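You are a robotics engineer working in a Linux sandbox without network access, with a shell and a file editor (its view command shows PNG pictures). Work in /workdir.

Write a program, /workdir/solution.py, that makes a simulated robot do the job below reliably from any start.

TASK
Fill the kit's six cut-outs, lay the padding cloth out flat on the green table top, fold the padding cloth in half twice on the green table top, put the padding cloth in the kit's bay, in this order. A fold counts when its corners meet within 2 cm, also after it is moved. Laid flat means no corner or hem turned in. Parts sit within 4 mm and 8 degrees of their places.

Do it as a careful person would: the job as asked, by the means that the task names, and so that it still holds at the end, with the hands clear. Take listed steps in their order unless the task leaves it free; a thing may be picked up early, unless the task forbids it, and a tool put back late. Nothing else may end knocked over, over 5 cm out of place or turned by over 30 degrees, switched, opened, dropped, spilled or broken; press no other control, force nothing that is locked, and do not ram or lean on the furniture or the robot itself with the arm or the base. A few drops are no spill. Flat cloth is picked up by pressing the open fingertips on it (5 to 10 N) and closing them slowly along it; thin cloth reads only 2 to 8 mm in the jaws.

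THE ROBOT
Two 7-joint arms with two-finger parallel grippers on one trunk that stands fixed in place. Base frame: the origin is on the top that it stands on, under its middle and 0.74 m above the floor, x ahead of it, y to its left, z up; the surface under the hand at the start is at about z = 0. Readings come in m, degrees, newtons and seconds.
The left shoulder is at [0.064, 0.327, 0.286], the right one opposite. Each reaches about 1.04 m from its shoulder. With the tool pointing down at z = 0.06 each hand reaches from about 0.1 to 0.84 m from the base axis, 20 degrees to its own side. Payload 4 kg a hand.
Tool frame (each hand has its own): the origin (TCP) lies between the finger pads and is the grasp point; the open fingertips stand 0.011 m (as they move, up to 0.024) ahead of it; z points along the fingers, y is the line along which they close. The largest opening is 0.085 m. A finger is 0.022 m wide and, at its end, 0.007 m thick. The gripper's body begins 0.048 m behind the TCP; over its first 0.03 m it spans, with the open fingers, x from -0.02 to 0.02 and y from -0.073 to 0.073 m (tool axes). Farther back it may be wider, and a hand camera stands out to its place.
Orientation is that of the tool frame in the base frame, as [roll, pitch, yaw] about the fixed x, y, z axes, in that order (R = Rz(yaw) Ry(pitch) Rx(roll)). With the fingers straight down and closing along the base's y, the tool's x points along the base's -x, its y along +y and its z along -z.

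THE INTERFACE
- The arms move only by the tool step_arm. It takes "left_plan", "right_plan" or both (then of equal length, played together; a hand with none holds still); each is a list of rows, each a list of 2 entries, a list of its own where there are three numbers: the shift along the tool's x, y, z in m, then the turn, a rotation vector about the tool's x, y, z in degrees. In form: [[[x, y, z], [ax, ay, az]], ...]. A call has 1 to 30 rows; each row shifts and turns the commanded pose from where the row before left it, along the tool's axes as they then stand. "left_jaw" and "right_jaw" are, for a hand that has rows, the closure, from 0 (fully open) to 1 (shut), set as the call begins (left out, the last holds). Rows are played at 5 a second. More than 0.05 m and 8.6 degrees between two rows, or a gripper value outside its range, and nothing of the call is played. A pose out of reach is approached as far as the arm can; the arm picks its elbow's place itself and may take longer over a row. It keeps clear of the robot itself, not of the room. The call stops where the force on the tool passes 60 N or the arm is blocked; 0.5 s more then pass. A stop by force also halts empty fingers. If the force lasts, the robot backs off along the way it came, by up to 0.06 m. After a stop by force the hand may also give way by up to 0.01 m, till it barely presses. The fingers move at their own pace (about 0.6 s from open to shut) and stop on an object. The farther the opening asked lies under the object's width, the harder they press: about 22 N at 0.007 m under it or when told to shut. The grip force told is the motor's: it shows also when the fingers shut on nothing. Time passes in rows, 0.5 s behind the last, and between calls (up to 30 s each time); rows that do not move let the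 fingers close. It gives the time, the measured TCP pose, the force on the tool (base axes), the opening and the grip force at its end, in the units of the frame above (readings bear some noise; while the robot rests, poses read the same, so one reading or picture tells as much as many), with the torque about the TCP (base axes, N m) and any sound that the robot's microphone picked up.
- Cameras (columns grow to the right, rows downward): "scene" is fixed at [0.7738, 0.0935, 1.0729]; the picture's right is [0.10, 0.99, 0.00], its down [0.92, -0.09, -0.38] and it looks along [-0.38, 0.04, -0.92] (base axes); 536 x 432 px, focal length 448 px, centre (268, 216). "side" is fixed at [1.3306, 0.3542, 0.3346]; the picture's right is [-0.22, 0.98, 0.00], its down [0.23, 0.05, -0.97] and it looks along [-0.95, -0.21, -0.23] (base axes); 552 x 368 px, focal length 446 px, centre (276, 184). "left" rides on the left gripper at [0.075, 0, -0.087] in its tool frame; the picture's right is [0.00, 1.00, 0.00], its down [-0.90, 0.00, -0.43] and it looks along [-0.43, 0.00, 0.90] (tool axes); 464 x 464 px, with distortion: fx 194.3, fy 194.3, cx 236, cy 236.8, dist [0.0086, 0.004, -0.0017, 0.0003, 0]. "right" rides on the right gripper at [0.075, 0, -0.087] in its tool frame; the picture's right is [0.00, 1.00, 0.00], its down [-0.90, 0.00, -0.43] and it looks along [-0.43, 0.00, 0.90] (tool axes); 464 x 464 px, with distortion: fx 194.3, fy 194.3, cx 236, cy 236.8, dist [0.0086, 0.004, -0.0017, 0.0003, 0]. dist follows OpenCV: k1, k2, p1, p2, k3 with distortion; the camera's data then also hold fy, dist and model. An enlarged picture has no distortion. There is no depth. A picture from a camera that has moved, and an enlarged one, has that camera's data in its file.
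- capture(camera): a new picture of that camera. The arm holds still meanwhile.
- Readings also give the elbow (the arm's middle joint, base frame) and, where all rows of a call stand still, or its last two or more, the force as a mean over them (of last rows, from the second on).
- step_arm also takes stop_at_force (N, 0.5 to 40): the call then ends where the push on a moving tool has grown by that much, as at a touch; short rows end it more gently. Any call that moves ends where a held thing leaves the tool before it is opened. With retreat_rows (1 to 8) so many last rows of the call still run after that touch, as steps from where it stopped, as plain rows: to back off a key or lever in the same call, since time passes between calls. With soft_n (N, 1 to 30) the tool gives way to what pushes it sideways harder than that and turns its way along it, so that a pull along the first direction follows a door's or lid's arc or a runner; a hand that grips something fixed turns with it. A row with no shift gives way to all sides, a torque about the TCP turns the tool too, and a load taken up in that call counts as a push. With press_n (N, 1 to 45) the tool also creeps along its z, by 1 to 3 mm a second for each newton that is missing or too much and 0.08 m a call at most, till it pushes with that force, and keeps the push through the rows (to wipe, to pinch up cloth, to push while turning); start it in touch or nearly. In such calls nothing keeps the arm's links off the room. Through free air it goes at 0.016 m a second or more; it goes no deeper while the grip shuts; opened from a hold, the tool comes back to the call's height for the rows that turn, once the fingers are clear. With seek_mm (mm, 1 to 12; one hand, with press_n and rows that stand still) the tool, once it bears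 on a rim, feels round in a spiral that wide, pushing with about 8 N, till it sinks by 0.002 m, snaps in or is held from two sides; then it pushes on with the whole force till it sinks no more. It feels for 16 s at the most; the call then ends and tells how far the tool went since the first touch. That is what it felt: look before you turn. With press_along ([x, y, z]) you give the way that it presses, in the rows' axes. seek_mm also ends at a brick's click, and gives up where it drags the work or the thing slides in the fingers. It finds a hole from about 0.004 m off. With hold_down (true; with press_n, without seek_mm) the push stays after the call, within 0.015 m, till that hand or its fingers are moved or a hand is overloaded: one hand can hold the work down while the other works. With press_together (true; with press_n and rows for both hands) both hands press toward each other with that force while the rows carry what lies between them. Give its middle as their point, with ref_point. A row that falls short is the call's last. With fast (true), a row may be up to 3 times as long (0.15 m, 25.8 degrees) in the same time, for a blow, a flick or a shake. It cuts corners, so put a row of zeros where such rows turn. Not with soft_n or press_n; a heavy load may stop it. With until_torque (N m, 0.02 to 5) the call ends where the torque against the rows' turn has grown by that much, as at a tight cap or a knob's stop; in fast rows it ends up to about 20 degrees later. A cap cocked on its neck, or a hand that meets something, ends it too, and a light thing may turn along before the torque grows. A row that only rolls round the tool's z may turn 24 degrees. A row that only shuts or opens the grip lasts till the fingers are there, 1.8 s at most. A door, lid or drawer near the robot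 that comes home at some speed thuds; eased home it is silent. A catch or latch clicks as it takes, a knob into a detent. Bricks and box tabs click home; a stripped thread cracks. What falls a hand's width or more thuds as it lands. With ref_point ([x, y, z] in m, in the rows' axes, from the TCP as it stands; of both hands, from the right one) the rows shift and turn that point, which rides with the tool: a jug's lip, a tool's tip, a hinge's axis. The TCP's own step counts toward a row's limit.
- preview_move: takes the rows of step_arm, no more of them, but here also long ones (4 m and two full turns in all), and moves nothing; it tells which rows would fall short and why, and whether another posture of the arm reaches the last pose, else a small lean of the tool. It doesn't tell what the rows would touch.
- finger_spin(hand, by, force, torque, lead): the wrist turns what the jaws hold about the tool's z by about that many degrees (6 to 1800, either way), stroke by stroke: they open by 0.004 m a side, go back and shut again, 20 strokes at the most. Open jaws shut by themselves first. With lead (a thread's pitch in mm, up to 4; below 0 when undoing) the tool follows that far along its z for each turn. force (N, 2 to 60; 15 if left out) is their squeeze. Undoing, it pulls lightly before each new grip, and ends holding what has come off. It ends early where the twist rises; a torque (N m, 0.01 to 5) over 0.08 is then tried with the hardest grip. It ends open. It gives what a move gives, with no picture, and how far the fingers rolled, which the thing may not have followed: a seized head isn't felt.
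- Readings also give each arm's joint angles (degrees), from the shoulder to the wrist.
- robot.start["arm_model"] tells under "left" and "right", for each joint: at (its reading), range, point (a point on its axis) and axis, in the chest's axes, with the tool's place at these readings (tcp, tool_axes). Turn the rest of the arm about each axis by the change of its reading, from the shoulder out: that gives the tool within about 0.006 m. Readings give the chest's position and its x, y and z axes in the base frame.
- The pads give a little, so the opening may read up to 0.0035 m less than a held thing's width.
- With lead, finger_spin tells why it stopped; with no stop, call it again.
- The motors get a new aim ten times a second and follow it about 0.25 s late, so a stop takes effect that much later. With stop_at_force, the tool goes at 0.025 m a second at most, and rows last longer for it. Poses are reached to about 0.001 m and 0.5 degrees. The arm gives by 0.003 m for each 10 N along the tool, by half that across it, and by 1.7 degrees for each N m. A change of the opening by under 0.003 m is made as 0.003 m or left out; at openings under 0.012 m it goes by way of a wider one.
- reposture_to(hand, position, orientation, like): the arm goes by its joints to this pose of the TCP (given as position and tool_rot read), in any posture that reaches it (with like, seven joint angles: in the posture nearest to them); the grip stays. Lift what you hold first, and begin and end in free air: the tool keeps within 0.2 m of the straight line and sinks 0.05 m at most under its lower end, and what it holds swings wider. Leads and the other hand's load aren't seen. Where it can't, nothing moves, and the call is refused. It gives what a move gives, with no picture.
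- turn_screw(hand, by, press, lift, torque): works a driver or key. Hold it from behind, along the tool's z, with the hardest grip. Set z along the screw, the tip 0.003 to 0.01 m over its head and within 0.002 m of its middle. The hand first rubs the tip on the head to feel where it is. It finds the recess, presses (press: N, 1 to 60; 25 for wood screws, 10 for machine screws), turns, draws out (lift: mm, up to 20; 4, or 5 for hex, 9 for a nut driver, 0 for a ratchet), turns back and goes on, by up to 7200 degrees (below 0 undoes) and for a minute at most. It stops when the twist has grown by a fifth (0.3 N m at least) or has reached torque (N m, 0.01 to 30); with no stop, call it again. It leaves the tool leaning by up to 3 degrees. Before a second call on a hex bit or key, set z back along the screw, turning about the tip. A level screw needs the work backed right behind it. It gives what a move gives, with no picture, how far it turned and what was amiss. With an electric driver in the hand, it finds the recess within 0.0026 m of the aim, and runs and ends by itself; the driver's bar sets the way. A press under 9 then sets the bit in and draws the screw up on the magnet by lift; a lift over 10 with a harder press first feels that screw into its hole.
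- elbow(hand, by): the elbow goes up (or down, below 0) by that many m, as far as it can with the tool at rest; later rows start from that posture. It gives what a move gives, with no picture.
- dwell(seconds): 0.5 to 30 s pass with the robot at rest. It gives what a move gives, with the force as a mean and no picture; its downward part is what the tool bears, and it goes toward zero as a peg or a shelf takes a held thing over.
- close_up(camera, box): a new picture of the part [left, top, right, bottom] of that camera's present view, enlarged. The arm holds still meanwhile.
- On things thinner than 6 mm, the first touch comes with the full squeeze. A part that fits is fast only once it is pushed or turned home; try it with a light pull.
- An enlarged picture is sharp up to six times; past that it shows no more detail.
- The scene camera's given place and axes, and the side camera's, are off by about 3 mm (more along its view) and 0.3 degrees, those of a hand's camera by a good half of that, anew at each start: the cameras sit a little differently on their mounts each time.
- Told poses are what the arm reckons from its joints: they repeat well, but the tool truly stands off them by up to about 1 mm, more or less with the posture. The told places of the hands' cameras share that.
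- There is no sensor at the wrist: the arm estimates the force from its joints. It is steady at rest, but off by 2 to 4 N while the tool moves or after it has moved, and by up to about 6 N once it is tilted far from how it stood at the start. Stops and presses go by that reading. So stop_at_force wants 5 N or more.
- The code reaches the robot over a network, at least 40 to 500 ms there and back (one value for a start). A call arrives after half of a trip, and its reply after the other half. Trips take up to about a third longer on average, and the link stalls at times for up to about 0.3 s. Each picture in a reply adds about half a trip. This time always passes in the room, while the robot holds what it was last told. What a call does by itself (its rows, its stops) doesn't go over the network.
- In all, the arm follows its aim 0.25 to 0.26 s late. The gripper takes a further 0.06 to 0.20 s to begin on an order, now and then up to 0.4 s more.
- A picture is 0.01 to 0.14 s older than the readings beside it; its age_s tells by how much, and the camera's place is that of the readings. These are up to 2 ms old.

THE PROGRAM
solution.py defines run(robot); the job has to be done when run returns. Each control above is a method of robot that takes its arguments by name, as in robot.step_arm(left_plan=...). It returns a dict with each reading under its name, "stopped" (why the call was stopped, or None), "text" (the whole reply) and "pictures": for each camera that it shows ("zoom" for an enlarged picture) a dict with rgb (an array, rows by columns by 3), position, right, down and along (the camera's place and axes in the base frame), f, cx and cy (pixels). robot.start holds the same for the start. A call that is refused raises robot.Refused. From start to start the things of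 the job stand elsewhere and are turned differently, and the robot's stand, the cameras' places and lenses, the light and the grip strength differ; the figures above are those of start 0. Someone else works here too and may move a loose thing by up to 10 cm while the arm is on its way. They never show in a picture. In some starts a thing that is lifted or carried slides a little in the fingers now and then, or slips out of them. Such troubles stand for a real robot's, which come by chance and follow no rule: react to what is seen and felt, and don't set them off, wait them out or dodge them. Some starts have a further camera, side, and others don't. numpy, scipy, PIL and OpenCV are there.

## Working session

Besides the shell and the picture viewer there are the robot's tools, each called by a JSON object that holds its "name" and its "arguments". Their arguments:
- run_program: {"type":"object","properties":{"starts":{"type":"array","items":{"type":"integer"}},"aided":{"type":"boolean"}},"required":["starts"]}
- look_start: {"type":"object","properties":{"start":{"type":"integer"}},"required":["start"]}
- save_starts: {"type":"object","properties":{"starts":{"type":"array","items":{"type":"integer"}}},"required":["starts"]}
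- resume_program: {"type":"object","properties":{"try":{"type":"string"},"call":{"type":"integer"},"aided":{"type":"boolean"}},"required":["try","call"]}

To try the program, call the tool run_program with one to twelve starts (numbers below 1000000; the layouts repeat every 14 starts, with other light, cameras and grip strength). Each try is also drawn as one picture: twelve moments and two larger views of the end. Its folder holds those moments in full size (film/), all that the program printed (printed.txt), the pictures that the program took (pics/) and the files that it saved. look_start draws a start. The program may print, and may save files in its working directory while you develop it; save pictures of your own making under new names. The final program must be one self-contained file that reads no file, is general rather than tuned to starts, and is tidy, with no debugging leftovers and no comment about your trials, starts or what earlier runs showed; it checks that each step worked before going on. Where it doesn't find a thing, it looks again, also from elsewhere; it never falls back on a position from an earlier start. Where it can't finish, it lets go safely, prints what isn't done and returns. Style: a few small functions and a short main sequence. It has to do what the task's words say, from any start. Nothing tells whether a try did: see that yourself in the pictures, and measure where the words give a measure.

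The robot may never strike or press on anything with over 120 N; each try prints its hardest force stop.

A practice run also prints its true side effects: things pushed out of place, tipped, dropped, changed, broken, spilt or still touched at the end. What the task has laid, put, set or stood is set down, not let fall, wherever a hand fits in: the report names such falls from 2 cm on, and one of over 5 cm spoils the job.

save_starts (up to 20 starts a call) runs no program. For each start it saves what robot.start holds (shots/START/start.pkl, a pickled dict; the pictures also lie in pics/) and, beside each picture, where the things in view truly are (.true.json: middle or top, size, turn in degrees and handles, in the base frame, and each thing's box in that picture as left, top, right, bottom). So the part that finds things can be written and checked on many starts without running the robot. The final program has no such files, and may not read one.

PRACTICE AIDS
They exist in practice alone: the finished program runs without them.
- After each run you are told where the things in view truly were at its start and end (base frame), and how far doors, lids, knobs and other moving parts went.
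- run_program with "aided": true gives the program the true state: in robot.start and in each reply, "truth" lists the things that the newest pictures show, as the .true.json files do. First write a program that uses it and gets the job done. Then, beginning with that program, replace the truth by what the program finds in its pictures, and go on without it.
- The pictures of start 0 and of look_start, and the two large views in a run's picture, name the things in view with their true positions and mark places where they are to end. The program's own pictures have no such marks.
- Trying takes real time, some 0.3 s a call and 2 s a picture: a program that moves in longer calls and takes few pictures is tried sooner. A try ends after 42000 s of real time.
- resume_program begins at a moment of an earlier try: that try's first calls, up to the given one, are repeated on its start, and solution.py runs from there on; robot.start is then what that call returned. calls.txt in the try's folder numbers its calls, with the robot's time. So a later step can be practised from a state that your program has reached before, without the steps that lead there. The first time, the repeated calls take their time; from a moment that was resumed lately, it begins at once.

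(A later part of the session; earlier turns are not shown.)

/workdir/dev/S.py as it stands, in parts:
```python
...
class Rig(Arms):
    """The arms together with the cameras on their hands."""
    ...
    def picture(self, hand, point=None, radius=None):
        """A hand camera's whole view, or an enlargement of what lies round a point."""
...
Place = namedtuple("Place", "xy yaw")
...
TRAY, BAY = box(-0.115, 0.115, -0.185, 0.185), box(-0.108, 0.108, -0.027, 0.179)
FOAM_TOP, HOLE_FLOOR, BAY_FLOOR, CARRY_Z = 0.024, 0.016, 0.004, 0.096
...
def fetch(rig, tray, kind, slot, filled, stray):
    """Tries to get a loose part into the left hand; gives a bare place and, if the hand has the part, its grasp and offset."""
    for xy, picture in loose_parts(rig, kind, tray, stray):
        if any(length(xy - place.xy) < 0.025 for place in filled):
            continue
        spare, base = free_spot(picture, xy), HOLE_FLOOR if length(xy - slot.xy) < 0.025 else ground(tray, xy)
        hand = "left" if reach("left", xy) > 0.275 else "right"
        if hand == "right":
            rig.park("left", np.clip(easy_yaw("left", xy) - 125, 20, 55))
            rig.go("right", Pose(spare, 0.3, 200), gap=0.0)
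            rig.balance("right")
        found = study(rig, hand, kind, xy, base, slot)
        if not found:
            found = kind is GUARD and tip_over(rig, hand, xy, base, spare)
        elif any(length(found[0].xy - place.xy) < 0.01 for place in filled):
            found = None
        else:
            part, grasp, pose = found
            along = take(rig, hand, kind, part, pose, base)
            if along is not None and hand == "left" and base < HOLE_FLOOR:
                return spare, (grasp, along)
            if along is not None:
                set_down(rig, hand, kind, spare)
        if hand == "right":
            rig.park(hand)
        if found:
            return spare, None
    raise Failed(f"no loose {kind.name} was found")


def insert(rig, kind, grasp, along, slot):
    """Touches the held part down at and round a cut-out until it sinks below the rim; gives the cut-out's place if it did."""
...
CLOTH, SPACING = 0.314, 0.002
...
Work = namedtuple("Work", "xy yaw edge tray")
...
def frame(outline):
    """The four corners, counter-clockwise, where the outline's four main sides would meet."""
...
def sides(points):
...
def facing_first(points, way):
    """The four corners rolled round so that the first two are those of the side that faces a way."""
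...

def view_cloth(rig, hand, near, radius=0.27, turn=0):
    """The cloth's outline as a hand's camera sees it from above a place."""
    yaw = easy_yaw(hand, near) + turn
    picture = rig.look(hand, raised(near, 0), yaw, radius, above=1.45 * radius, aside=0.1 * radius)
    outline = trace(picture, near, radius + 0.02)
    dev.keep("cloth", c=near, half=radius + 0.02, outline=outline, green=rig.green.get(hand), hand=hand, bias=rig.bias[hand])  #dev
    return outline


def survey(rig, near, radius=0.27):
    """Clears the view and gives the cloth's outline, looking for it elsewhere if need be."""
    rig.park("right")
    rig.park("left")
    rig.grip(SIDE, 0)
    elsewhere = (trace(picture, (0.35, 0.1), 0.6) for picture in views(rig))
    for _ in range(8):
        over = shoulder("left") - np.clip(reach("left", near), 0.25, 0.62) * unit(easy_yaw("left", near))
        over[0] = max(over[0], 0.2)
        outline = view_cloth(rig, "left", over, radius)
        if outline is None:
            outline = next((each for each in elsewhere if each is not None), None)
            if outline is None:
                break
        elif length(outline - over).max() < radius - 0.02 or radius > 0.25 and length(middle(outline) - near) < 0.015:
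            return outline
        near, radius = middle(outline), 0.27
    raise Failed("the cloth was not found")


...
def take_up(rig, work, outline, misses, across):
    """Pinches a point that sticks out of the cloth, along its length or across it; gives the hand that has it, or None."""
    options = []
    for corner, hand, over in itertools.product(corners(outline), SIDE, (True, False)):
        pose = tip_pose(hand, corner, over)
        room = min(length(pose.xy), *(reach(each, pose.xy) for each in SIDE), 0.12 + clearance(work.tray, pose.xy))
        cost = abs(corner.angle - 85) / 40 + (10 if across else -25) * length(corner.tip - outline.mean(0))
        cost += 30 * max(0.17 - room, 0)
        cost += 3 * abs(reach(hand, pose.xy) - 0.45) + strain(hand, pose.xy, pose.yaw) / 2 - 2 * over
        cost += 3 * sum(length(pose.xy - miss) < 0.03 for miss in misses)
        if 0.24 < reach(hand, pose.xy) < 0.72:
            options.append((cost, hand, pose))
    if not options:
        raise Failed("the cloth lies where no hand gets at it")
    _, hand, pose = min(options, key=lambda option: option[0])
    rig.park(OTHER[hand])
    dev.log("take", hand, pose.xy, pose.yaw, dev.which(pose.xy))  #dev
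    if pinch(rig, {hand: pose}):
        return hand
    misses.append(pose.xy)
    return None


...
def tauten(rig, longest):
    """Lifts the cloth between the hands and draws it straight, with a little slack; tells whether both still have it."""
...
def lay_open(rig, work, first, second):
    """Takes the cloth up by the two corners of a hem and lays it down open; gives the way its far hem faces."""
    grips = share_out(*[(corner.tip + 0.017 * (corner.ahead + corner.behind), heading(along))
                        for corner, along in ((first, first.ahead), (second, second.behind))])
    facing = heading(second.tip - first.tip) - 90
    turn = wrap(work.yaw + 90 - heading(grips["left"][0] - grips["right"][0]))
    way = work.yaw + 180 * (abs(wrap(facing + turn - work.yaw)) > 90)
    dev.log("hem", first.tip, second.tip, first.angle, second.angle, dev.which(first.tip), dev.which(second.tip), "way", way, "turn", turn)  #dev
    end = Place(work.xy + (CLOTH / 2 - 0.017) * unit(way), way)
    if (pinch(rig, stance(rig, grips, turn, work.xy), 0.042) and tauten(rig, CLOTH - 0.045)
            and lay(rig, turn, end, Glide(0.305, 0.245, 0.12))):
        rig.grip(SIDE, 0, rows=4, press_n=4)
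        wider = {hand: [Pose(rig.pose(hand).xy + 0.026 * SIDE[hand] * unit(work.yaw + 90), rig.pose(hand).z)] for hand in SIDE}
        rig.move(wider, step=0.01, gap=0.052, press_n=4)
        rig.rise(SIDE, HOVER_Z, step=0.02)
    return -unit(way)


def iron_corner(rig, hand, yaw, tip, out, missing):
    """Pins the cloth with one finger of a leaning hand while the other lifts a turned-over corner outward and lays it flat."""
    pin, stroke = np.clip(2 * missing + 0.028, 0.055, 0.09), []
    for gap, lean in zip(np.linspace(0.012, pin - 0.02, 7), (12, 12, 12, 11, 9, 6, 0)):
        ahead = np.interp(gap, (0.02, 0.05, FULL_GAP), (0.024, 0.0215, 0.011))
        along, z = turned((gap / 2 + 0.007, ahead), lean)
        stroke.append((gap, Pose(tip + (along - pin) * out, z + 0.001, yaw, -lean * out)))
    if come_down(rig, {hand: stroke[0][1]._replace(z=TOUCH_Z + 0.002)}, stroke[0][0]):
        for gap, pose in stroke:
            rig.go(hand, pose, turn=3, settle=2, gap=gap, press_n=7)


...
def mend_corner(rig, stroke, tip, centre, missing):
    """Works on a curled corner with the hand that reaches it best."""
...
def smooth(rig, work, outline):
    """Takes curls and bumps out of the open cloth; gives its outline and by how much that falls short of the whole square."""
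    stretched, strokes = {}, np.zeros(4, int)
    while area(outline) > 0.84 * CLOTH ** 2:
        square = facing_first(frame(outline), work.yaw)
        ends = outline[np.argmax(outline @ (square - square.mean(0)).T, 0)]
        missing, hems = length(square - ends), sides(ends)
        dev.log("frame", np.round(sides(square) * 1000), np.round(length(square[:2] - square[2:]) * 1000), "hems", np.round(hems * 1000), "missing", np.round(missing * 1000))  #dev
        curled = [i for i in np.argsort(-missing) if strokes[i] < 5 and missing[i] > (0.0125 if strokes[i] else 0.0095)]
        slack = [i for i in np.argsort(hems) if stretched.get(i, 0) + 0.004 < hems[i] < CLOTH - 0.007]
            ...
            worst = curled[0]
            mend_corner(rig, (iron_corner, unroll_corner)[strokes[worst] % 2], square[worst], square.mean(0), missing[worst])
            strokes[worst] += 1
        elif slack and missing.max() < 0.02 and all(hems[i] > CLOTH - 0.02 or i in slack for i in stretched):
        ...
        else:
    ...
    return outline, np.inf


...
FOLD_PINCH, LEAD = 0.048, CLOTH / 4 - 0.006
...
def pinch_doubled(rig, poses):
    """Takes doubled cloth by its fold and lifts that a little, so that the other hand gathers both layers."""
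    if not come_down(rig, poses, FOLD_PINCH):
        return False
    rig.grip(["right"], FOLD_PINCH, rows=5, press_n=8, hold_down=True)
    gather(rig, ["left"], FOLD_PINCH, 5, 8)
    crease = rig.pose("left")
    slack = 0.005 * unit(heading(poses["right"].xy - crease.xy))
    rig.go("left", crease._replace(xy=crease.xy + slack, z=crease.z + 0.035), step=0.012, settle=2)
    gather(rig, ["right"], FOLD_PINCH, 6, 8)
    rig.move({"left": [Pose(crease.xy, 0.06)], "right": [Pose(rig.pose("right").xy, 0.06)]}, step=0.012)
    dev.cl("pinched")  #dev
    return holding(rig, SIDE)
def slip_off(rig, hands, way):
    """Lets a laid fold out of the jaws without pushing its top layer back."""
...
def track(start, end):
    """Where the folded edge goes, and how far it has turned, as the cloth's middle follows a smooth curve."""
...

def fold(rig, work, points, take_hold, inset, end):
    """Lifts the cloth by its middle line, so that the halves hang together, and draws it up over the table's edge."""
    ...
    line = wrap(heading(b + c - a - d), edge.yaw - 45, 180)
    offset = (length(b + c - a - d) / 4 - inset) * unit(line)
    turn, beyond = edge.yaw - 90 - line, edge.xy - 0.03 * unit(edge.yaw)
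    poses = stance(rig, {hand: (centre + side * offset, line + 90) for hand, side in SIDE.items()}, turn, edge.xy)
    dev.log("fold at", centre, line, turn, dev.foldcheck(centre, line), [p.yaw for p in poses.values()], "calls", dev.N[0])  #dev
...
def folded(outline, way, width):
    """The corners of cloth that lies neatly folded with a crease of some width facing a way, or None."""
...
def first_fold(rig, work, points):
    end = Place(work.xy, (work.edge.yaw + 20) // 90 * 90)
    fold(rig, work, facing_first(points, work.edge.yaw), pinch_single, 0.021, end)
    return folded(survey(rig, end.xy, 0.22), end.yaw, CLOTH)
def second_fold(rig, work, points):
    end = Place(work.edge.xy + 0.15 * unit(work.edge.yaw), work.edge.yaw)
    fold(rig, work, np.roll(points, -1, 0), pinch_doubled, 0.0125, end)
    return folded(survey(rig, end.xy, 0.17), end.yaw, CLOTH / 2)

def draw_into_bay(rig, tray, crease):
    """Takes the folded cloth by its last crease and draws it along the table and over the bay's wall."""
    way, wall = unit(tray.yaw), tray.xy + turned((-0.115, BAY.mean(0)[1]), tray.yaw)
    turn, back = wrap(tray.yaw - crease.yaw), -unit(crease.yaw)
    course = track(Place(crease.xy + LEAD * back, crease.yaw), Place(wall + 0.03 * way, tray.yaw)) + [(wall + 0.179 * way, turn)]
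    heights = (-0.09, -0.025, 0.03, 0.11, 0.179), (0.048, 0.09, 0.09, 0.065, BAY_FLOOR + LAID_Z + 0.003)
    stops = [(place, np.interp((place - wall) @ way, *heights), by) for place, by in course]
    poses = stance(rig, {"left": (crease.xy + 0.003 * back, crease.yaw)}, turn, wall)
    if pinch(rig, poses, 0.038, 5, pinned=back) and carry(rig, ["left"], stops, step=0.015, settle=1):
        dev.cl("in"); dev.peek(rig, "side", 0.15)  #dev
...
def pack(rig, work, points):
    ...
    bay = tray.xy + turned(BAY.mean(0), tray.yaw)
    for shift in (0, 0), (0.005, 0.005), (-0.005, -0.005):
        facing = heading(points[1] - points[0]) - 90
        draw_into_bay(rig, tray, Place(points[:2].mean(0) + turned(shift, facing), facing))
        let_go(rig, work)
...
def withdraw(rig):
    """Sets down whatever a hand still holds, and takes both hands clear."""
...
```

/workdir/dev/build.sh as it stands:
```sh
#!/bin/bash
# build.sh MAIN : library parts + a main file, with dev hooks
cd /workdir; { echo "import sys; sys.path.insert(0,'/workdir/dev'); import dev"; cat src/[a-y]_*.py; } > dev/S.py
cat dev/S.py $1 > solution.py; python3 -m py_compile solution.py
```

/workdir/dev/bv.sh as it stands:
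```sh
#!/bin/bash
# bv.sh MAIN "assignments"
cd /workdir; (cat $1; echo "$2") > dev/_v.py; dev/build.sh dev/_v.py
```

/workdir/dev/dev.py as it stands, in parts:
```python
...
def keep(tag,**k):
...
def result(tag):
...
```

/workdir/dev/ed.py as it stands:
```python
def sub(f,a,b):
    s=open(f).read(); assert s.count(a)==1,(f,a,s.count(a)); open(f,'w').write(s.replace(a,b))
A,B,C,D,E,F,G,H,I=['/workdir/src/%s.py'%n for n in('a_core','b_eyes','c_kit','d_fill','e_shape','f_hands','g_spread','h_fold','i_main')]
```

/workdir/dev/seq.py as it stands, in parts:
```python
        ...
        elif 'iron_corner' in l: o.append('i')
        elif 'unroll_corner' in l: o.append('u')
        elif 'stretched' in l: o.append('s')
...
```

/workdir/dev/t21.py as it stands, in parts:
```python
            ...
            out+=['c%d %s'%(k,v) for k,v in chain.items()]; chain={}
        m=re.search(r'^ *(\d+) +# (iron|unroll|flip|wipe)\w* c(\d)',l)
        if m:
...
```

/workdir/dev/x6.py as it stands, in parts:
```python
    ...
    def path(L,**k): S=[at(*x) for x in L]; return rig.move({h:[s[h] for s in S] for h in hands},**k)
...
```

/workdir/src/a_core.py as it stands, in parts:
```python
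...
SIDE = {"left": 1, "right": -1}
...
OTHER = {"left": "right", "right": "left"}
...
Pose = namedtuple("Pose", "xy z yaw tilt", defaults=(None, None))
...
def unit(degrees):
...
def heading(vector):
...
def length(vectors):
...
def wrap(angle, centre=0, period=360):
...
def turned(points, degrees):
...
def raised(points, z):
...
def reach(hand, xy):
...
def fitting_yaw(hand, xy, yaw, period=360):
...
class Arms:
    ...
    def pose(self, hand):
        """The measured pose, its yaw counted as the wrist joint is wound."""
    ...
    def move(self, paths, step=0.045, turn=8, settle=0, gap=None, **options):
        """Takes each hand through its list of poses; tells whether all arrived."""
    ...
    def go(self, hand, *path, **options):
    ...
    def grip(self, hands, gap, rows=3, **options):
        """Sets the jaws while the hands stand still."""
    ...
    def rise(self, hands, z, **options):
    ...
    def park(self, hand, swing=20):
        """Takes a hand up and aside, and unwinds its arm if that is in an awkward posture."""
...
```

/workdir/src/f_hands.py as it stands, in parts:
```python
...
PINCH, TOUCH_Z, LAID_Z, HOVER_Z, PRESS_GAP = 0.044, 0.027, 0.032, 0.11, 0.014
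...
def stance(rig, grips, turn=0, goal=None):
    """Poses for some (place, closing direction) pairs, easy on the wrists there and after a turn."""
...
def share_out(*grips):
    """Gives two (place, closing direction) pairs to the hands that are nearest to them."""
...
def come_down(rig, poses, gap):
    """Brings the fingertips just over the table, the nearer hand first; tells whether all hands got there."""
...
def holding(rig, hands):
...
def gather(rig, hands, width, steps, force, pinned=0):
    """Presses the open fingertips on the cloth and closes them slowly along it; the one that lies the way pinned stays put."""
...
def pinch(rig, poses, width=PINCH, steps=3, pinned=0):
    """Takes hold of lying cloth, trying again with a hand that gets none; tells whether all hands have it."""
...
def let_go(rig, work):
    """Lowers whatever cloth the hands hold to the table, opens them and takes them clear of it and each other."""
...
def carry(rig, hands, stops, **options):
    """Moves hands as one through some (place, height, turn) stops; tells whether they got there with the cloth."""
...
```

```bash
cd /workdir; python3 - <<'E'
import sys; sys.path.insert(0,'dev')
from ed import *
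sub(E,'''def view_cloth(rig, hand, near, radius=0.27, turn=0):''','''def view_cloth(rig, hand, near, radius, turn=0, aside=0):''')
sub(E,'aside=0.1 * radius)','aside=0.1 * radius + aside)')
sub(E,'''view_cloth(rig, "left", over, radius)''','''view_cloth(rig, "left", over, radius, aside=max(0.42 - reach("left", over), 0))''')
# draw-out
sub(G,'''    rig.park(OTHER[hand])
    dev.log("take"''','''    rig.park(OTHER[hand], 40)
    dev.log("take"''')
sub(G,'''        rig.park(hand)
        hand = other''','''        rig.park(hand, 40)
        hand = other''')
# H-lay
sub(G,'''    grips = share_out(*[(corner.tip + 0.017 * (corner.ahead + corner.behind), heading(along))
                        for corner, along in ((first, first.ahead), (second, second.behind))])''','''    ends = (first.tip, first.ahead, first.behind), (second.tip, second.behind, second.ahead)
    grips = share_out(*[(tip + 0.031 * hem + 0.015 * side, heading(hem)) for tip, hem, side in ends])''')
sub(G,'(CLOTH / 2 - 0.017) * unit(way)','(CLOTH / 2 - 0.015) * unit(way)')
sub(G,'''work.xy), 0.042) and tauten(rig, CLOTH - 0.045)''','''work.xy), PINCH, 4) and tauten(rig, CLOTH - 0.074)''')
sub(G,'0.026 * SIDE[hand] * unit(work.yaw + 90)','0.028 * SIDE[hand] * unit(work.yaw + 90)')
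sub(G,'rig.move(wider, step=0.01, gap=0.052, press_n=4)','rig.move(wider, step=0.008, settle=1, gap=0.056, press_n=4)')
# strokes
sub(G,'''def iron_corner(rig, hand, yaw, tip, out, missing):''','''def nip_corner(rig, hand, yaw, tip, out, missing):
    """Gathers the cloth across a turned-under corner till the tip springs out, and smooths it again."""
    xy = tip - (missing + 0.024) * out
    if come_down(rig, {hand: Pose(xy, TOUCH_Z, fitting_yaw(hand, xy, yaw + 90, 180))}, 0.04):
        for gap, rows in (0.04, 5), (0.031, 2), (0.022, 2), (0.012, 2):
            rig.grip([hand], gap, rows=rows, press_n=7)
        rig.go(hand, Pose(xy + 0.006 * out, rig.pose(hand).z), step=0.005, settle=1)
        rig.grip([hand], 0.044, rows=5, press_n=3)


def iron_corner(rig, hand, yaw, tip, out, missing):''')
sub(G,'''            mend_corner(rig, (iron_corner, unroll_corner)[strokes[worst] % 2], square[worst], square.mean(0), missing[worst])
            strokes[worst] += 1''','''            order = [nip_corner, iron_corner, unroll_corner][::1 if missing[worst] < 0.021 else -1]
            strokes[worst].append(min(order, key=strokes[worst].count))
            mend_corner(rig, strokes[worst][-1], square[worst], square.mean(0), missing[worst])''')
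sub(G,'stretched, strokes = {}, np.zeros(4, int)','stretched, strokes = {}, [[] for _ in range(4)]')
sub(G,'if strokes[i] < 5 and','if len(strokes[i]) < 5 and')
# fold 2
sub(H,'''    """Takes doubled cloth by its fold and lifts that a little, so that the other hand gathers both layers."""
    if not come_down(rig, poses, FOLD_PINCH):
        return False
    rig.grip(["right"], FOLD_PINCH, rows=5, press_n=8, hold_down=True)
    gather(rig, ["left"], FOLD_PINCH, 5, 8)
    crease = rig.pose("left")
    slack = 0.005 * unit(heading(poses["right"].xy - crease.xy))
    rig.go("left", crease._replace(xy=crease.xy + slack, z=crease.z + 0.035), step=0.012, settle=2)
    gather(rig, ["right"], FOLD_PINCH, 6, 8)
    rig.move({"left": [Pose(crease.xy, 0.06)], "right": [Pose(rig.pose("right").xy, 0.06)]}, step=0.012)
''','''    """Lifts doubled cloth by its fold, so that a ridge of both layers rises into the other hand's jaws."""
    crease, hems = poses["left"], poses["right"]._replace(z=TOUCH_Z + 0.001)
    if not come_down(rig, {"left": crease, "right": hems}, FOLD_PINCH):
        return False
    gather(rig, ["left"], FOLD_PINCH, 5, 8)
    if not holding(rig, ["left"]):
        return False
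    rig.go("left", Pose(crease.xy + 0.004 * unit(heading(hems.xy - crease.xy)), TOUCH_Z + 0.055), step=0.012, settle=2)
    for gap, rows in (0.034, 3), (0.019, 3), (0.008, 3), (0, 6):
        rig.grip(["right"], gap, rows=rows)
    rig.laden.add("right")
    rig.move({hand: [Pose(pose.xy, 0.06)] for hand, pose in poses.items()}, step=0.012)
    dev.log("  doubled gaps", [rig.gap(h) for h in SIDE])  #dev
''')
sub(H,'''def fold(rig, work, points, take_hold, inset, end):''','''def fold(rig, work, points, take_hold, insets, end):''')
sub(H,'''    offset = (length(b + c - a - d) / 4 - inset) * unit(line)
''','''    offsets = {hand: SIDE[hand] * (length(b + c - a - d) / 4 - inset) for hand, inset in zip(SIDE, insets)}
''')
sub(H,'''{hand: (centre + side * offset, line + 90) for hand, side in SIDE.items()}''','''{hand: (centre + offset * unit(line), line + 90) for hand, offset in offsets.items()}''')
sub(H,'pinch_single, 0.021, end','pinch_single, (0.021, 0.021), end')
sub(H,'pinch_doubled, 0.0125, end','pinch_doubled, (0.008, 0.016), end')
E
sed -i 's/(iron|unroll|flip|wipe)/(iron|unroll|nip)/' dev/t21.py; sed -i "s/        elif 'unroll_corner' in l: o.append('u')/&\n        elif 'nip_corner' in l: o.append('n')\n        elif 'LOWERING' in l: o.append('L')\n        elif 'BAY' in l: o.append('B')/" dev/seq.py
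tail -3 runs/103*/log.txt | cut -c1-900; head -3 runs/103*/log.txt | cut -c1-400
cat > dev/x33.py <<'E'

def run(robot):
    rig=Rig(robot); dev.RESUMED[0]=True; dev.YAW[0]=45
    withdraw(rig); near=np.array(NEAR)
    for along,inset,W,steps,pin,force,lean in SEQ:
        o=survey(rig,near,0.17); P=facing_first(frame(o),FACE); near=P.mean(0); facing=heading(P[1]-P[0])-90; back=-unit(facing); dev.result('fold2')
        dev.log('sides',np.round(1000*sides(P)),'facing',round(facing),'TRY',along,inset,W,steps,pin,force,lean)
        xy=P[:2].mean(0)+inset*back
        poses=stance(rig,{'left':(xy,facing+90*along)},-90,(0.55,0.25))
        come_down(rig,poses,W); gather(rig,['left'],W,steps,force,back*pin)
        def see(): rig.picture('left',raised(rig.pose('left').xy,0.01),0.07); dev.keep('peek')
        see()
        if holding(rig,['left']):
            p=rig.pose('left').xy; carry(rig,['left'],[(p-0.01*back,0.05,0),(p-0.03*back,0.07,0)],step=0.012,settle=1); see(); dev.log('gap',rig.gap('left'))
            carry(rig,['left'],[(p-0.045*back,LAID_Z,0)],step=0.012,settle=1)
            slip_off(rig,['left'],facing)
        let_go(rig,WORK)
    o=survey(rig,near,0.17); P=facing_first(frame(o),FACE); dev.result('fold2'); dev.log('sides',np.round(1000*sides(P)))
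tray=Place(np.array([0.594,0.311]),45); edge=Place(np.array([0.4843,-0.1228]),135); WORK=Work(np.array([0.3461,0.079]),45,edge,tray)
E
dev/bv.sh dev/x33.py "NEAR=(0.37,-0.02); FACE=135; SEQ=[(1,0.008,0.048,5,0,8,0),(0,0.022,0.048,5,1,8,0)]"
```

```text
  873   # released (175 -330 3) (168 -316 1) (163 -329 14) (164 -330 1) open 0.26 top 0.018 sides [16 19 13 11] diag [16 14]
  873 RESULT fold2 max 19
  873 [[99 80 3] [113 88 1] [100 92 14] [99 91 1]]
    0 [0.3472 0.089 91.33] [0.008 0.016] [[hover 0.028 0.048] [left] [lift 0.055 0.004] [close 0 0.034 0.019 0.008 0]]
  821   pressed [[left 0.0236 7.2 [-0.6136 10.9901]]]
  831   pinched [[left 0.0037 24.3 0.0263 [0.3438 0.1592] 271.1]]
```

{"name": "resume_program", "arguments": {"try": "095_start36", "call": 364, "aided": true}}

```text
start 36: the program ran to its end; ended at 756 s after 56 calls; force stops 0; side effects: none; picture: runs/104_start36/film.png
truly, at the start (base frame, m): lashing coil middle [0.463, 0.028, 0.013], turned 35.0 degrees; small cam buckle middle [0.4, 0.174, 0.01], turned -170.0 degrees; edge guard middle [0.5, 0.13, 0.018], turned -56.0 degrees; lashing coil middle [0.373, 0.075, 0.013], turned 145.0 degrees; small cam buckle middle [0.381, -0.042, 0.01], turned 111.0 degrees; edge guard middle [0.583, 0.091, 0.018], turned -56.0 degrees; padding cloth middle [0.136, -0.145, 0.019], its own corners [[0.139, -0.246, 0.006], [0.188, -0.146, 0.001], [0.203, -0.087, 0.012], [0.084, -0.097, 0.001]], 20% lying open; green table top top [0.276, 0.163, 0.0], turned 45.0 degrees; kit's bay top [0.54, 0.365, 0.004], turned 45.0 degrees; leaflet middle [0.317, 0.495, 0.133], turned 45.0 degrees; kit tray middle [0.594, 0.311, 0.012], turned 45.0 degrees
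truly, at the end (base frame, m): lashing coil middle [0.645, 0.165, 0.029], turned 19.0 degrees; small cam buckle middle [0.649, 0.264, 0.026], turned 45.0 degrees; edge guard middle [0.697, 0.311, 0.034], turned 45.0 degrees; lashing coil middle [0.598, 0.213, 0.029], turned 85.0 degrees; small cam buckle middle [0.697, 0.216, 0.026], turned 45.0 degrees; edge guard middle [0.745, 0.264, 0.034], turned 45.0 degrees; padding cloth middle [0.301, 0.054, 0.006], its own corners [[0.293, -0.052, 0.001], [0.28, -0.028, 0.007], [0.296, -0.055, 0.007], [0.301, -0.051, 0.001]], 26% lying open; green table top top [0.276, 0.163, 0.0], turned 45.0 degrees; kit's bay top [0.54, 0.365, 0.004], turned 45.0 degrees
```

```bash
cd /workdir; ls runs | tail -3; cut -c1-200 runs/104_start36/log.txt; python3 dev/vw.py 4 300 cloth,peek '104_start36'
```

```text
102_start5
103_start5
104_start36
  679 RESULT fold2 max 20
  679 sides [159. 168. 171. 166.] facing -229 TRY 1 0.008 0.048 5 0 8 0
  686   pressed [[left 0.0249 7.8 [-0.6398 -0.025 ]]]
  695   pinched [[left 0.0019 36 0.0279 [0.3082 0.0454] 130.6]]
  697 gap 0.0019
  702   # released (169 -278 1) (172 -258 7) (167 -284 6) (175 -284 1) open 0.26 top 0.027 sides [21 27 9 8] diag [8 26]
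  715 RESULT fold2 max 27
  715 sides [152. 163. 167. 160.] facing -229 TRY 0 0.022 0.048 5 1 8 0
  724   pressed [[left 0.0239 6.2 [-0.6494  0.7604]]]
  736   pinched [[left 0.0059 14.4 0.0284 [0.3039 0.0551] 220.4]]
  738 gap 0.0059
  743   # released (170 -244 1) (178 -218 7) (170 -248 7) (177 -249 1) open 0.26 top 0.035 sides [28 31 9 8] diag [7 32]
  756 RESULT fold2 max 32
  756 sides [157. 171. 165. 154.]
```

View /workdir/dev/m1.png

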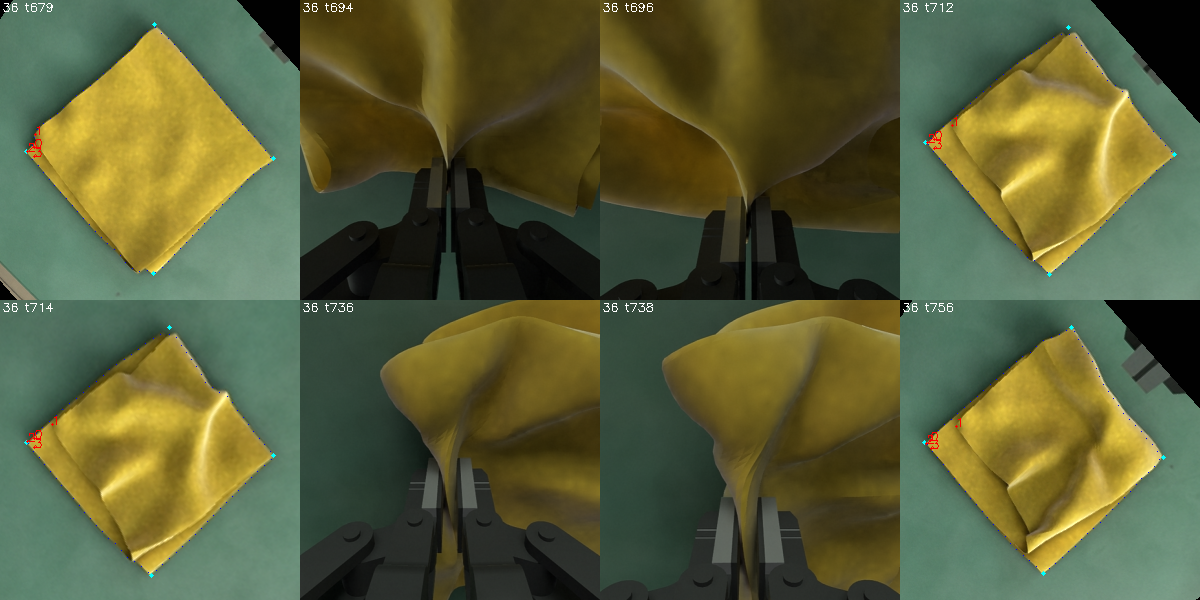

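```bash
cd /workdir; cat > dev/x33.py <<'E'

def run(robot):
    rig=Rig(robot); dev.RESUMED[0]=True; dev.YAW[0]=45
    withdraw(rig); near=np.array(NEAR)
    for side,pin,W,steps,force,lean,grow in SEQ:
        o=survey(rig,near,0.17); P=facing_first(frame(o),FACE); near=P.mean(0); facing=heading(P[1]-P[0])-90; out=unit(facing); dev.result('fold2')
        dev.log('sides',np.round(1000*sides(P)),'facing',round(facing),'TRY',side,pin,W,steps,force,lean,grow)
        spot=P[:2].mean(0)+side*unit(facing+90)-pin*out
        yaw=stance(rig,{'left':(spot,facing)},-90,(0.55,0.25))['left'].yaw
        def see(): rig.picture('left',raised(rig.pose('left').xy,0.01),0.05); dev.keep('peek')
        def at(gap,l,z): return Pose(spot+(gap/2*np.cos(np.radians(l))+0.023*np.sin(np.radians(l)))*out,z,yaw,l*out)
        come_down(rig,{'left':at(W,lean,TOUCH_Z+0.001)},W); rig.grip(['left'],W,rows=5,press_n=force); Z=[rig.pose('left').z]; see()
        for k,gap in enumerate(np.linspace(W,0.005,steps+1)[1:]):
            rig.go('left',at(gap,lean+grow*(k+1)/steps,rig.pose('left').z),settle=1,gap=gap,press_n=force); Z.append(rig.pose('left').z)
            if k in(1,2,3): see()
        rig.go('left',rig.pose('left')._replace(z=rig.pose('left').z+0.0022)); rig.grip(['left'],0,rows=4); rig.laden.add('left'); dev.log('Z',Z,'gap',rig.gap('left'))
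        see()
        if holding(rig,['left']):
            p=rig.pose('left').xy; carry(rig,['left'],[(p+0.02*out,0.05,0),(p+0.04*out,0.06,0)],step=0.012,settle=1); dev.log('gap',rig.gap('left'))
            carry(rig,['left'],[(p+0.055*out,LAID_Z,0)],step=0.012,settle=1)
            slip_off(rig,['left'],facing)
        let_go(rig,WORK)
    o=survey(rig,near,0.17); P=facing_first(frame(o),FACE); dev.result('fold2'); dev.log('sides',np.round(1000*sides(P)))
tray=Place(np.array([0.594,0.311]),45); edge=Place(np.array([0.4843,-0.1228]),135); WORK=Work(np.array([0.3461,0.079]),45,edge,tray)
E
dev/bv.sh dev/x33.py "NEAR=(0.37,-0.02); FACE=135; SEQ=[(0,0.022,0.038,5,8,0,0),(0,0.022,0.038,5,8,5,0)]"
```

```text
(no output)
```

{"name": "resume_program", "arguments": {"try": "095_start36", "call": 364, "aided": true}}

```text
start 36: the program ran to its end; ended at 745 s after 54 calls; force stops 0; side effects: none; picture: runs/105_start36/film.png
truly, at the start (base frame, m): lashing coil middle [0.463, 0.028, 0.013], turned 35.0 degrees; small cam buckle middle [0.4, 0.174, 0.01], turned -170.0 degrees; edge guard middle [0.5, 0.13, 0.018], turned -56.0 degrees; lashing coil middle [0.373, 0.075, 0.013], turned 145.0 degrees; small cam buckle middle [0.381, -0.042, 0.01], turned 111.0 degrees; edge guard middle [0.583, 0.091, 0.018], turned -56.0 degrees; padding cloth middle [0.136, -0.145, 0.019], its own corners [[0.139, -0.246, 0.006], [0.188, -0.146, 0.001], [0.203, -0.087, 0.012], [0.084, -0.097, 0.001]], 20% lying open; green table top top [0.276, 0.163, 0.0], turned 45.0 degrees; kit's bay top [0.54, 0.365, 0.004], turned 45.0 degrees; leaflet middle [0.317, 0.495, 0.133], turned 45.0 degrees; kit tray middle [0.594, 0.311, 0.012], turned 45.0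 degrees
truly, at the end (base frame, m): lashing coil middle [0.645, 0.165, 0.029], turned 19.0 degrees; small cam buckle middle [0.649, 0.264, 0.026], turned 45.0 degrees; edge guard middle [0.697, 0.311, 0.034], turned 45.0 degrees; lashing coil middle [0.598, 0.213, 0.029], turned 85.0 degrees; small cam buckle middle [0.697, 0.216, 0.026], turned 45.0 degrees; edge guard middle [0.745, 0.264, 0.034], turned 45.0 degrees; padding cloth middle [0.369, -0.024, 0.004], its own corners [[0.367, -0.126, 0.001], [0.355, -0.125, 0.004], [0.37, -0.131, 0.003], [0.375, -0.125, 0.001]], 28% lying open; green table top top [0.276, 0.163, 0.0], turned 45.0 degrees; kit's bay top [0.54, 0.365, 0.004], turned 45.0 degrees
```

```bash
cd /workdir; cut -c1-200 runs/105_start36/log.txt; python3 dev/vw.py 6 220 peek '105_start36'
```

```text
  680 RESULT fold2 max 20
  680 sides [158. 169. 171. 164.] facing -229 TRY 0 0.022 0.038 5 8 0 0
  697 Z [0.0251 0.0261 0.0266 0.0271 0.0272 0.0274] gap 0
  711 RESULT fold2 max 20
  711 sides [160. 168. 172. 164.] facing -227 TRY 0 0.022 0.038 5 8 5 0
  729 Z [0.0242 0.0248 0.0252 0.026 0.0263 0.0267] gap 0
  745 RESULT fold2 max 20
  745 sides [158. 165. 173. 165.]
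```

View /workdir/dev/m1.png

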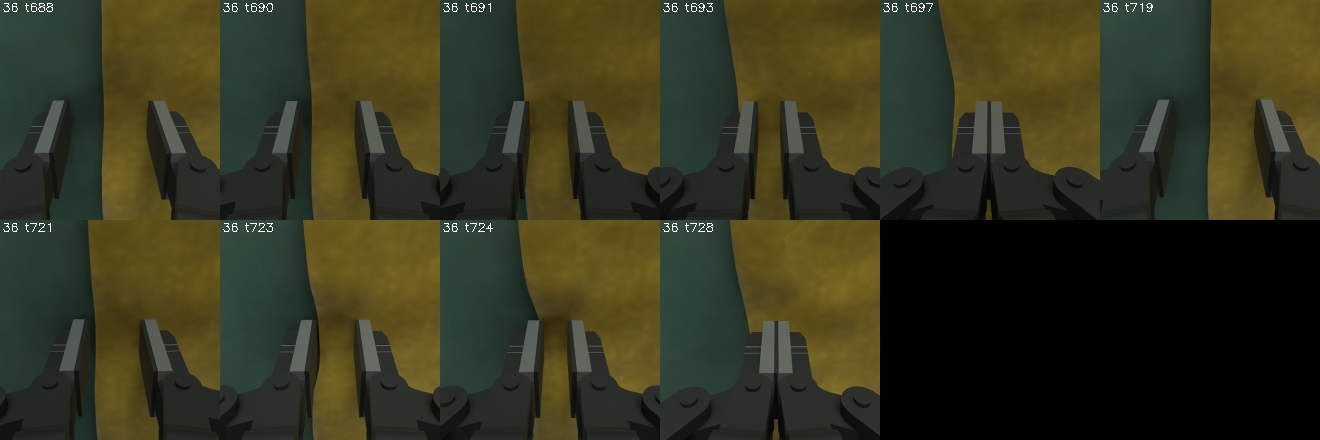

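```bash
cd /workdir; cat > dev/x34.py <<'E'

def run(robot):
    rig=Rig(robot); dev.RESUMED[0]=True; dev.YAW[0]=45
    withdraw(rig); near=np.array(NEAR); tray=WORK.tray
    pin,W,steps,force,opn,press,far=SEQ
    o=survey(rig,near,0.17); P=facing_first(frame(o),FACE); facing=heading(P[1]-P[0])-90; out=unit(facing); dev.result('fold2'); dev.cl('before')
    dev.log('sides',np.round(1000*sides(P)),'TRY',SEQ)
    def see(): rig.picture('left',raised(rig.pose('left').xy,0.01),0.07); dev.keep('peek')
    crease=Place(P[:2].mean(0),facing)
    way, wall = unit(tray.yaw), tray.xy + turned((-0.115, BAY.mean(0)[1]), tray.yaw)
    turn, back = wrap(tray.yaw - crease.yaw), -unit(crease.yaw)
    course = track(Place(crease.xy + (LEAD+pin-0.022) * back, crease.yaw), Place(wall + 0.01 * way, tray.yaw)) + [(wall + far * way, turn)]
    heights = (-0.09, -0.025, 0.03, 0.11, far), (0.048, 0.09, 0.09, 0.065, BAY_FLOOR + LAID_Z)
    stops = [(place, np.interp((place - wall) @ way, *heights), by) for place, by in course]
    poses = stance(rig, {"left": (crease.xy + (pin-W/2) * back, crease.yaw)}, turn, wall)
    come_down(rig,poses,W); see(); gather(rig,['left'],W,steps,force,back); see(); dev.cl('pinched')
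    if carry(rig, ["left"], stops, step=0.015, settle=1):
        dev.cl('in'); see()
        rig.grip(['left'],0,rows=4,press_n=press); xy=rig.pose('left').xy
        for gap in np.linspace(0.005,opn,5)[1:]:
            rig.go('left',rig.pose('left')._replace(xy=xy+(gap-0.005)/2*way),settle=1,gap=gap,press_n=press)
        see(); rig.rise(['left'],0.08,step=0.012)
    let_go(rig,WORK)
    bay = tray.xy + turned(BAY.mean(0), tray.yaw); o=survey(rig,bay,0.17); inside = turned(o - bay, -tray.yaw)
    dev.log("BAY margins", np.round((inside.min(0) - BAY.min(0) + BAY.mean(0)) * 1000), np.round((BAY.max(0) - BAY.mean(0) - inside.max(0)) * 1000)); folded(o,tray.yaw,CLOTH/2)
tray=Place(np.array([0.594,0.311]),45); edge=Place(np.array([0.4843,-0.1228]),135); WORK=Work(np.array([0.3461,0.079]),45,edge,tray)
E
dev/bv.sh dev/x34.py "NEAR=(0.37,-0.02); FACE=135; SEQ=(0.046,0.056,6,8,0.052,4,0.145)"
```

```text
(no output)
```

{"name": "resume_program", "arguments": {"try": "095_start36", "call": 364, "aided": true}}

```text
start 36: the program ran to its end; ended at 728 s after 37 calls; force stops 0; side effects: none; picture: runs/106_start36/film.png
truly, at the start (base frame, m): lashing coil middle [0.463, 0.028, 0.013], turned 35.0 degrees; small cam buckle middle [0.4, 0.174, 0.01], turned -170.0 degrees; edge guard middle [0.5, 0.13, 0.018], turned -56.0 degrees; lashing coil middle [0.373, 0.075, 0.013], turned 145.0 degrees; small cam buckle middle [0.381, -0.042, 0.01], turned 111.0 degrees; edge guard middle [0.583, 0.091, 0.018], turned -56.0 degrees; padding cloth middle [0.136, -0.145, 0.019], its own corners [[0.139, -0.246, 0.006], [0.188, -0.146, 0.001], [0.203, -0.087, 0.012], [0.084, -0.097, 0.001]], 20% lying open; green table top top [0.276, 0.163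, 0.0], turned 45.0 degrees; kit's bay top [0.54, 0.365, 0.004], turned 45.0 degrees; leaflet middle [0.317, 0.495, 0.133], turned 45.0 degrees; kit tray middle [0.594, 0.311, 0.012], turned 45.0 degrees
truly, at the end (base frame, m): lashing coil middle [0.645, 0.165, 0.029], turned 19.0 degrees; small cam buckle middle [0.649, 0.264, 0.026], turned 45.0 degrees; edge guard middle [0.697, 0.311, 0.034], turned 45.0 degrees; lashing coil middle [0.598, 0.213, 0.029], turned 85.0 degrees; small cam buckle middle [0.697, 0.216, 0.026], turned 45.0 degrees; edge guard middle [0.745, 0.264, 0.034], turned 45.0 degrees; padding cloth middle [0.517, 0.343, 0.008], its own corners [[0.41, 0.341, 0.005], [0.421, 0.355, 0.01], [0.409, 0.339, 0.01], [0.413, 0.335, 0.006]], 25% lying open; green table top top [0.276, 0.163, 0.0], turned 45.0 degrees; kit's bay top [0.54, 0.365, 0.004], turned 45.0 degrees; leaflet middle [0.317, 0.495, 0.133], turned 45.0 degrees; kit tray middle [0.594, 0.311, 0.012], turned 45.0 degrees
```

```bash
cd /workdir; R=$(ls runs | tail -1); cut -c1-200 runs/$R/log.txt; python3 dev/vw.py 6 230 cloth,peek $R
```

```text
  680 RESULT fold2 max 20
  680   # before (171 -332 1) (163 -323 5) (169 -339 4) (177 -338 1) open 0.27 top 0.02 sides [13 17 8 8] diag [7 20]
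  680 sides [158. 169. 171. 164.] TRY [0.046 0.056 6 8 0.052 4 0.145]
  688   pressed [[left 0.0224 5.6 [-0.282   0.0212]]]
  702   pinched [[left 0.004 5.6 0.0274 [0.3326 0.0191] 220.4]]
  702   # pinched (170 -344 1) (163 -334 5) (168 -351 4) (176 -350 1) open 0.25 top 0.026 sides [12 17 8 9] diag [8 20]
  712   # in (531 -49 5) (549 -48 11) (529 -49 10) (529 -55 6) open 0.25 top 0.033 sides [19 20 7 7] diag [5 22]
  728 BAY margins [-5. 19.] [57. 20.]
  728 RESULT fold2 max 22
  728   # folded (531 -49 5) (549 -47 10) (529 -49 10) (529 -55 6) open 0.25 top 0.028 sides [18 20 7 7] diag [5 22]
  728 CHECK excess [-1.  6. 11.  0.] astray 6 missing [1 2 7 3] calls 37
```

View /workdir/dev/m1.png

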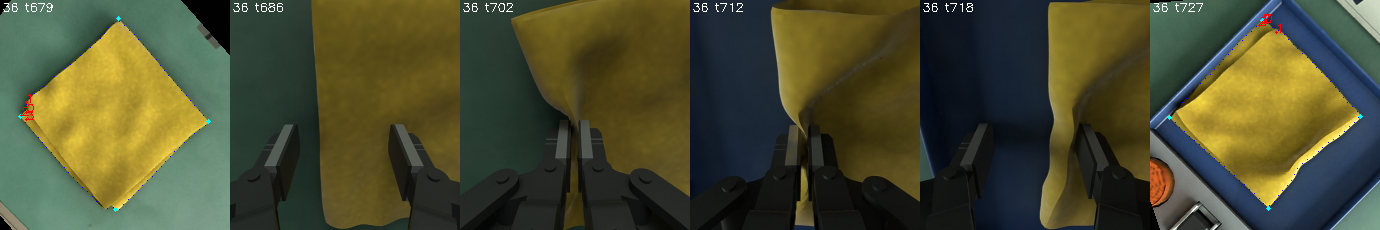

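```bash
cd /workdir; python3 - <<'E'
import sys; sys.path.insert(0,'dev')
from ed import *
sub(H,'''def draw_into_bay(rig, tray, crease):
    """Takes the folded cloth by its last crease and draws it along the table and over the bay's wall."""''','''def draw_into_bay(rig, tray, crease, depth):
    """Pins the folded cloth some depth behind its last crease, takes it by that and draws it over the bay's wall."""''')
sub(H,'''    course = track(Place(crease.xy + LEAD * back, crease.yaw), Place(wall + 0.03 * way, tray.yaw)) + [(wall + 0.179 * way, turn)]
    heights = (-0.09, -0.025, 0.03, 0.11, 0.179), (0.048, 0.09, 0.09, 0.065, BAY_FLOOR + LAID_Z + 0.003)
''','''    far, width = 0.186 - depth / 3, depth + 0.014
    course = track(Place(crease.xy + (LEAD + depth - 0.022) * back, crease.yaw), Place(wall + 0.03 * way, tray.yaw))
    course.append((wall + far * way, turn))
    heights = (-0.09, -0.025, 0.03, 0.11, far), (0.048, 0.09, 0.09, 0.065, BAY_FLOOR + LAID_Z + 0.003)
''')
sub(H,'(crease.xy + 0.003 * back, crease.yaw)}','(crease.xy + (depth - width / 2) * back, crease.yaw)}')
sub(H,'pinch(rig, poses, 0.038, 5, pinned=back)','pinch(rig, poses, width, 6, pinned=back)')
sub(H,'for shift in (0, 0), (0.005, 0.005), (-0.005, -0.005):','for depth in 0.023, 0.044, 0.036, 0.05:')
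sub(H,'Place(points[:2].mean(0) + turned(shift, facing), facing))','Place(points[:2].mean(0), facing), depth)')
E
dev/bv.sh dev/x0.py "dev.LIMIT[0]=2100"; cp -r src dev/src_107
```

```text
(no output)
```

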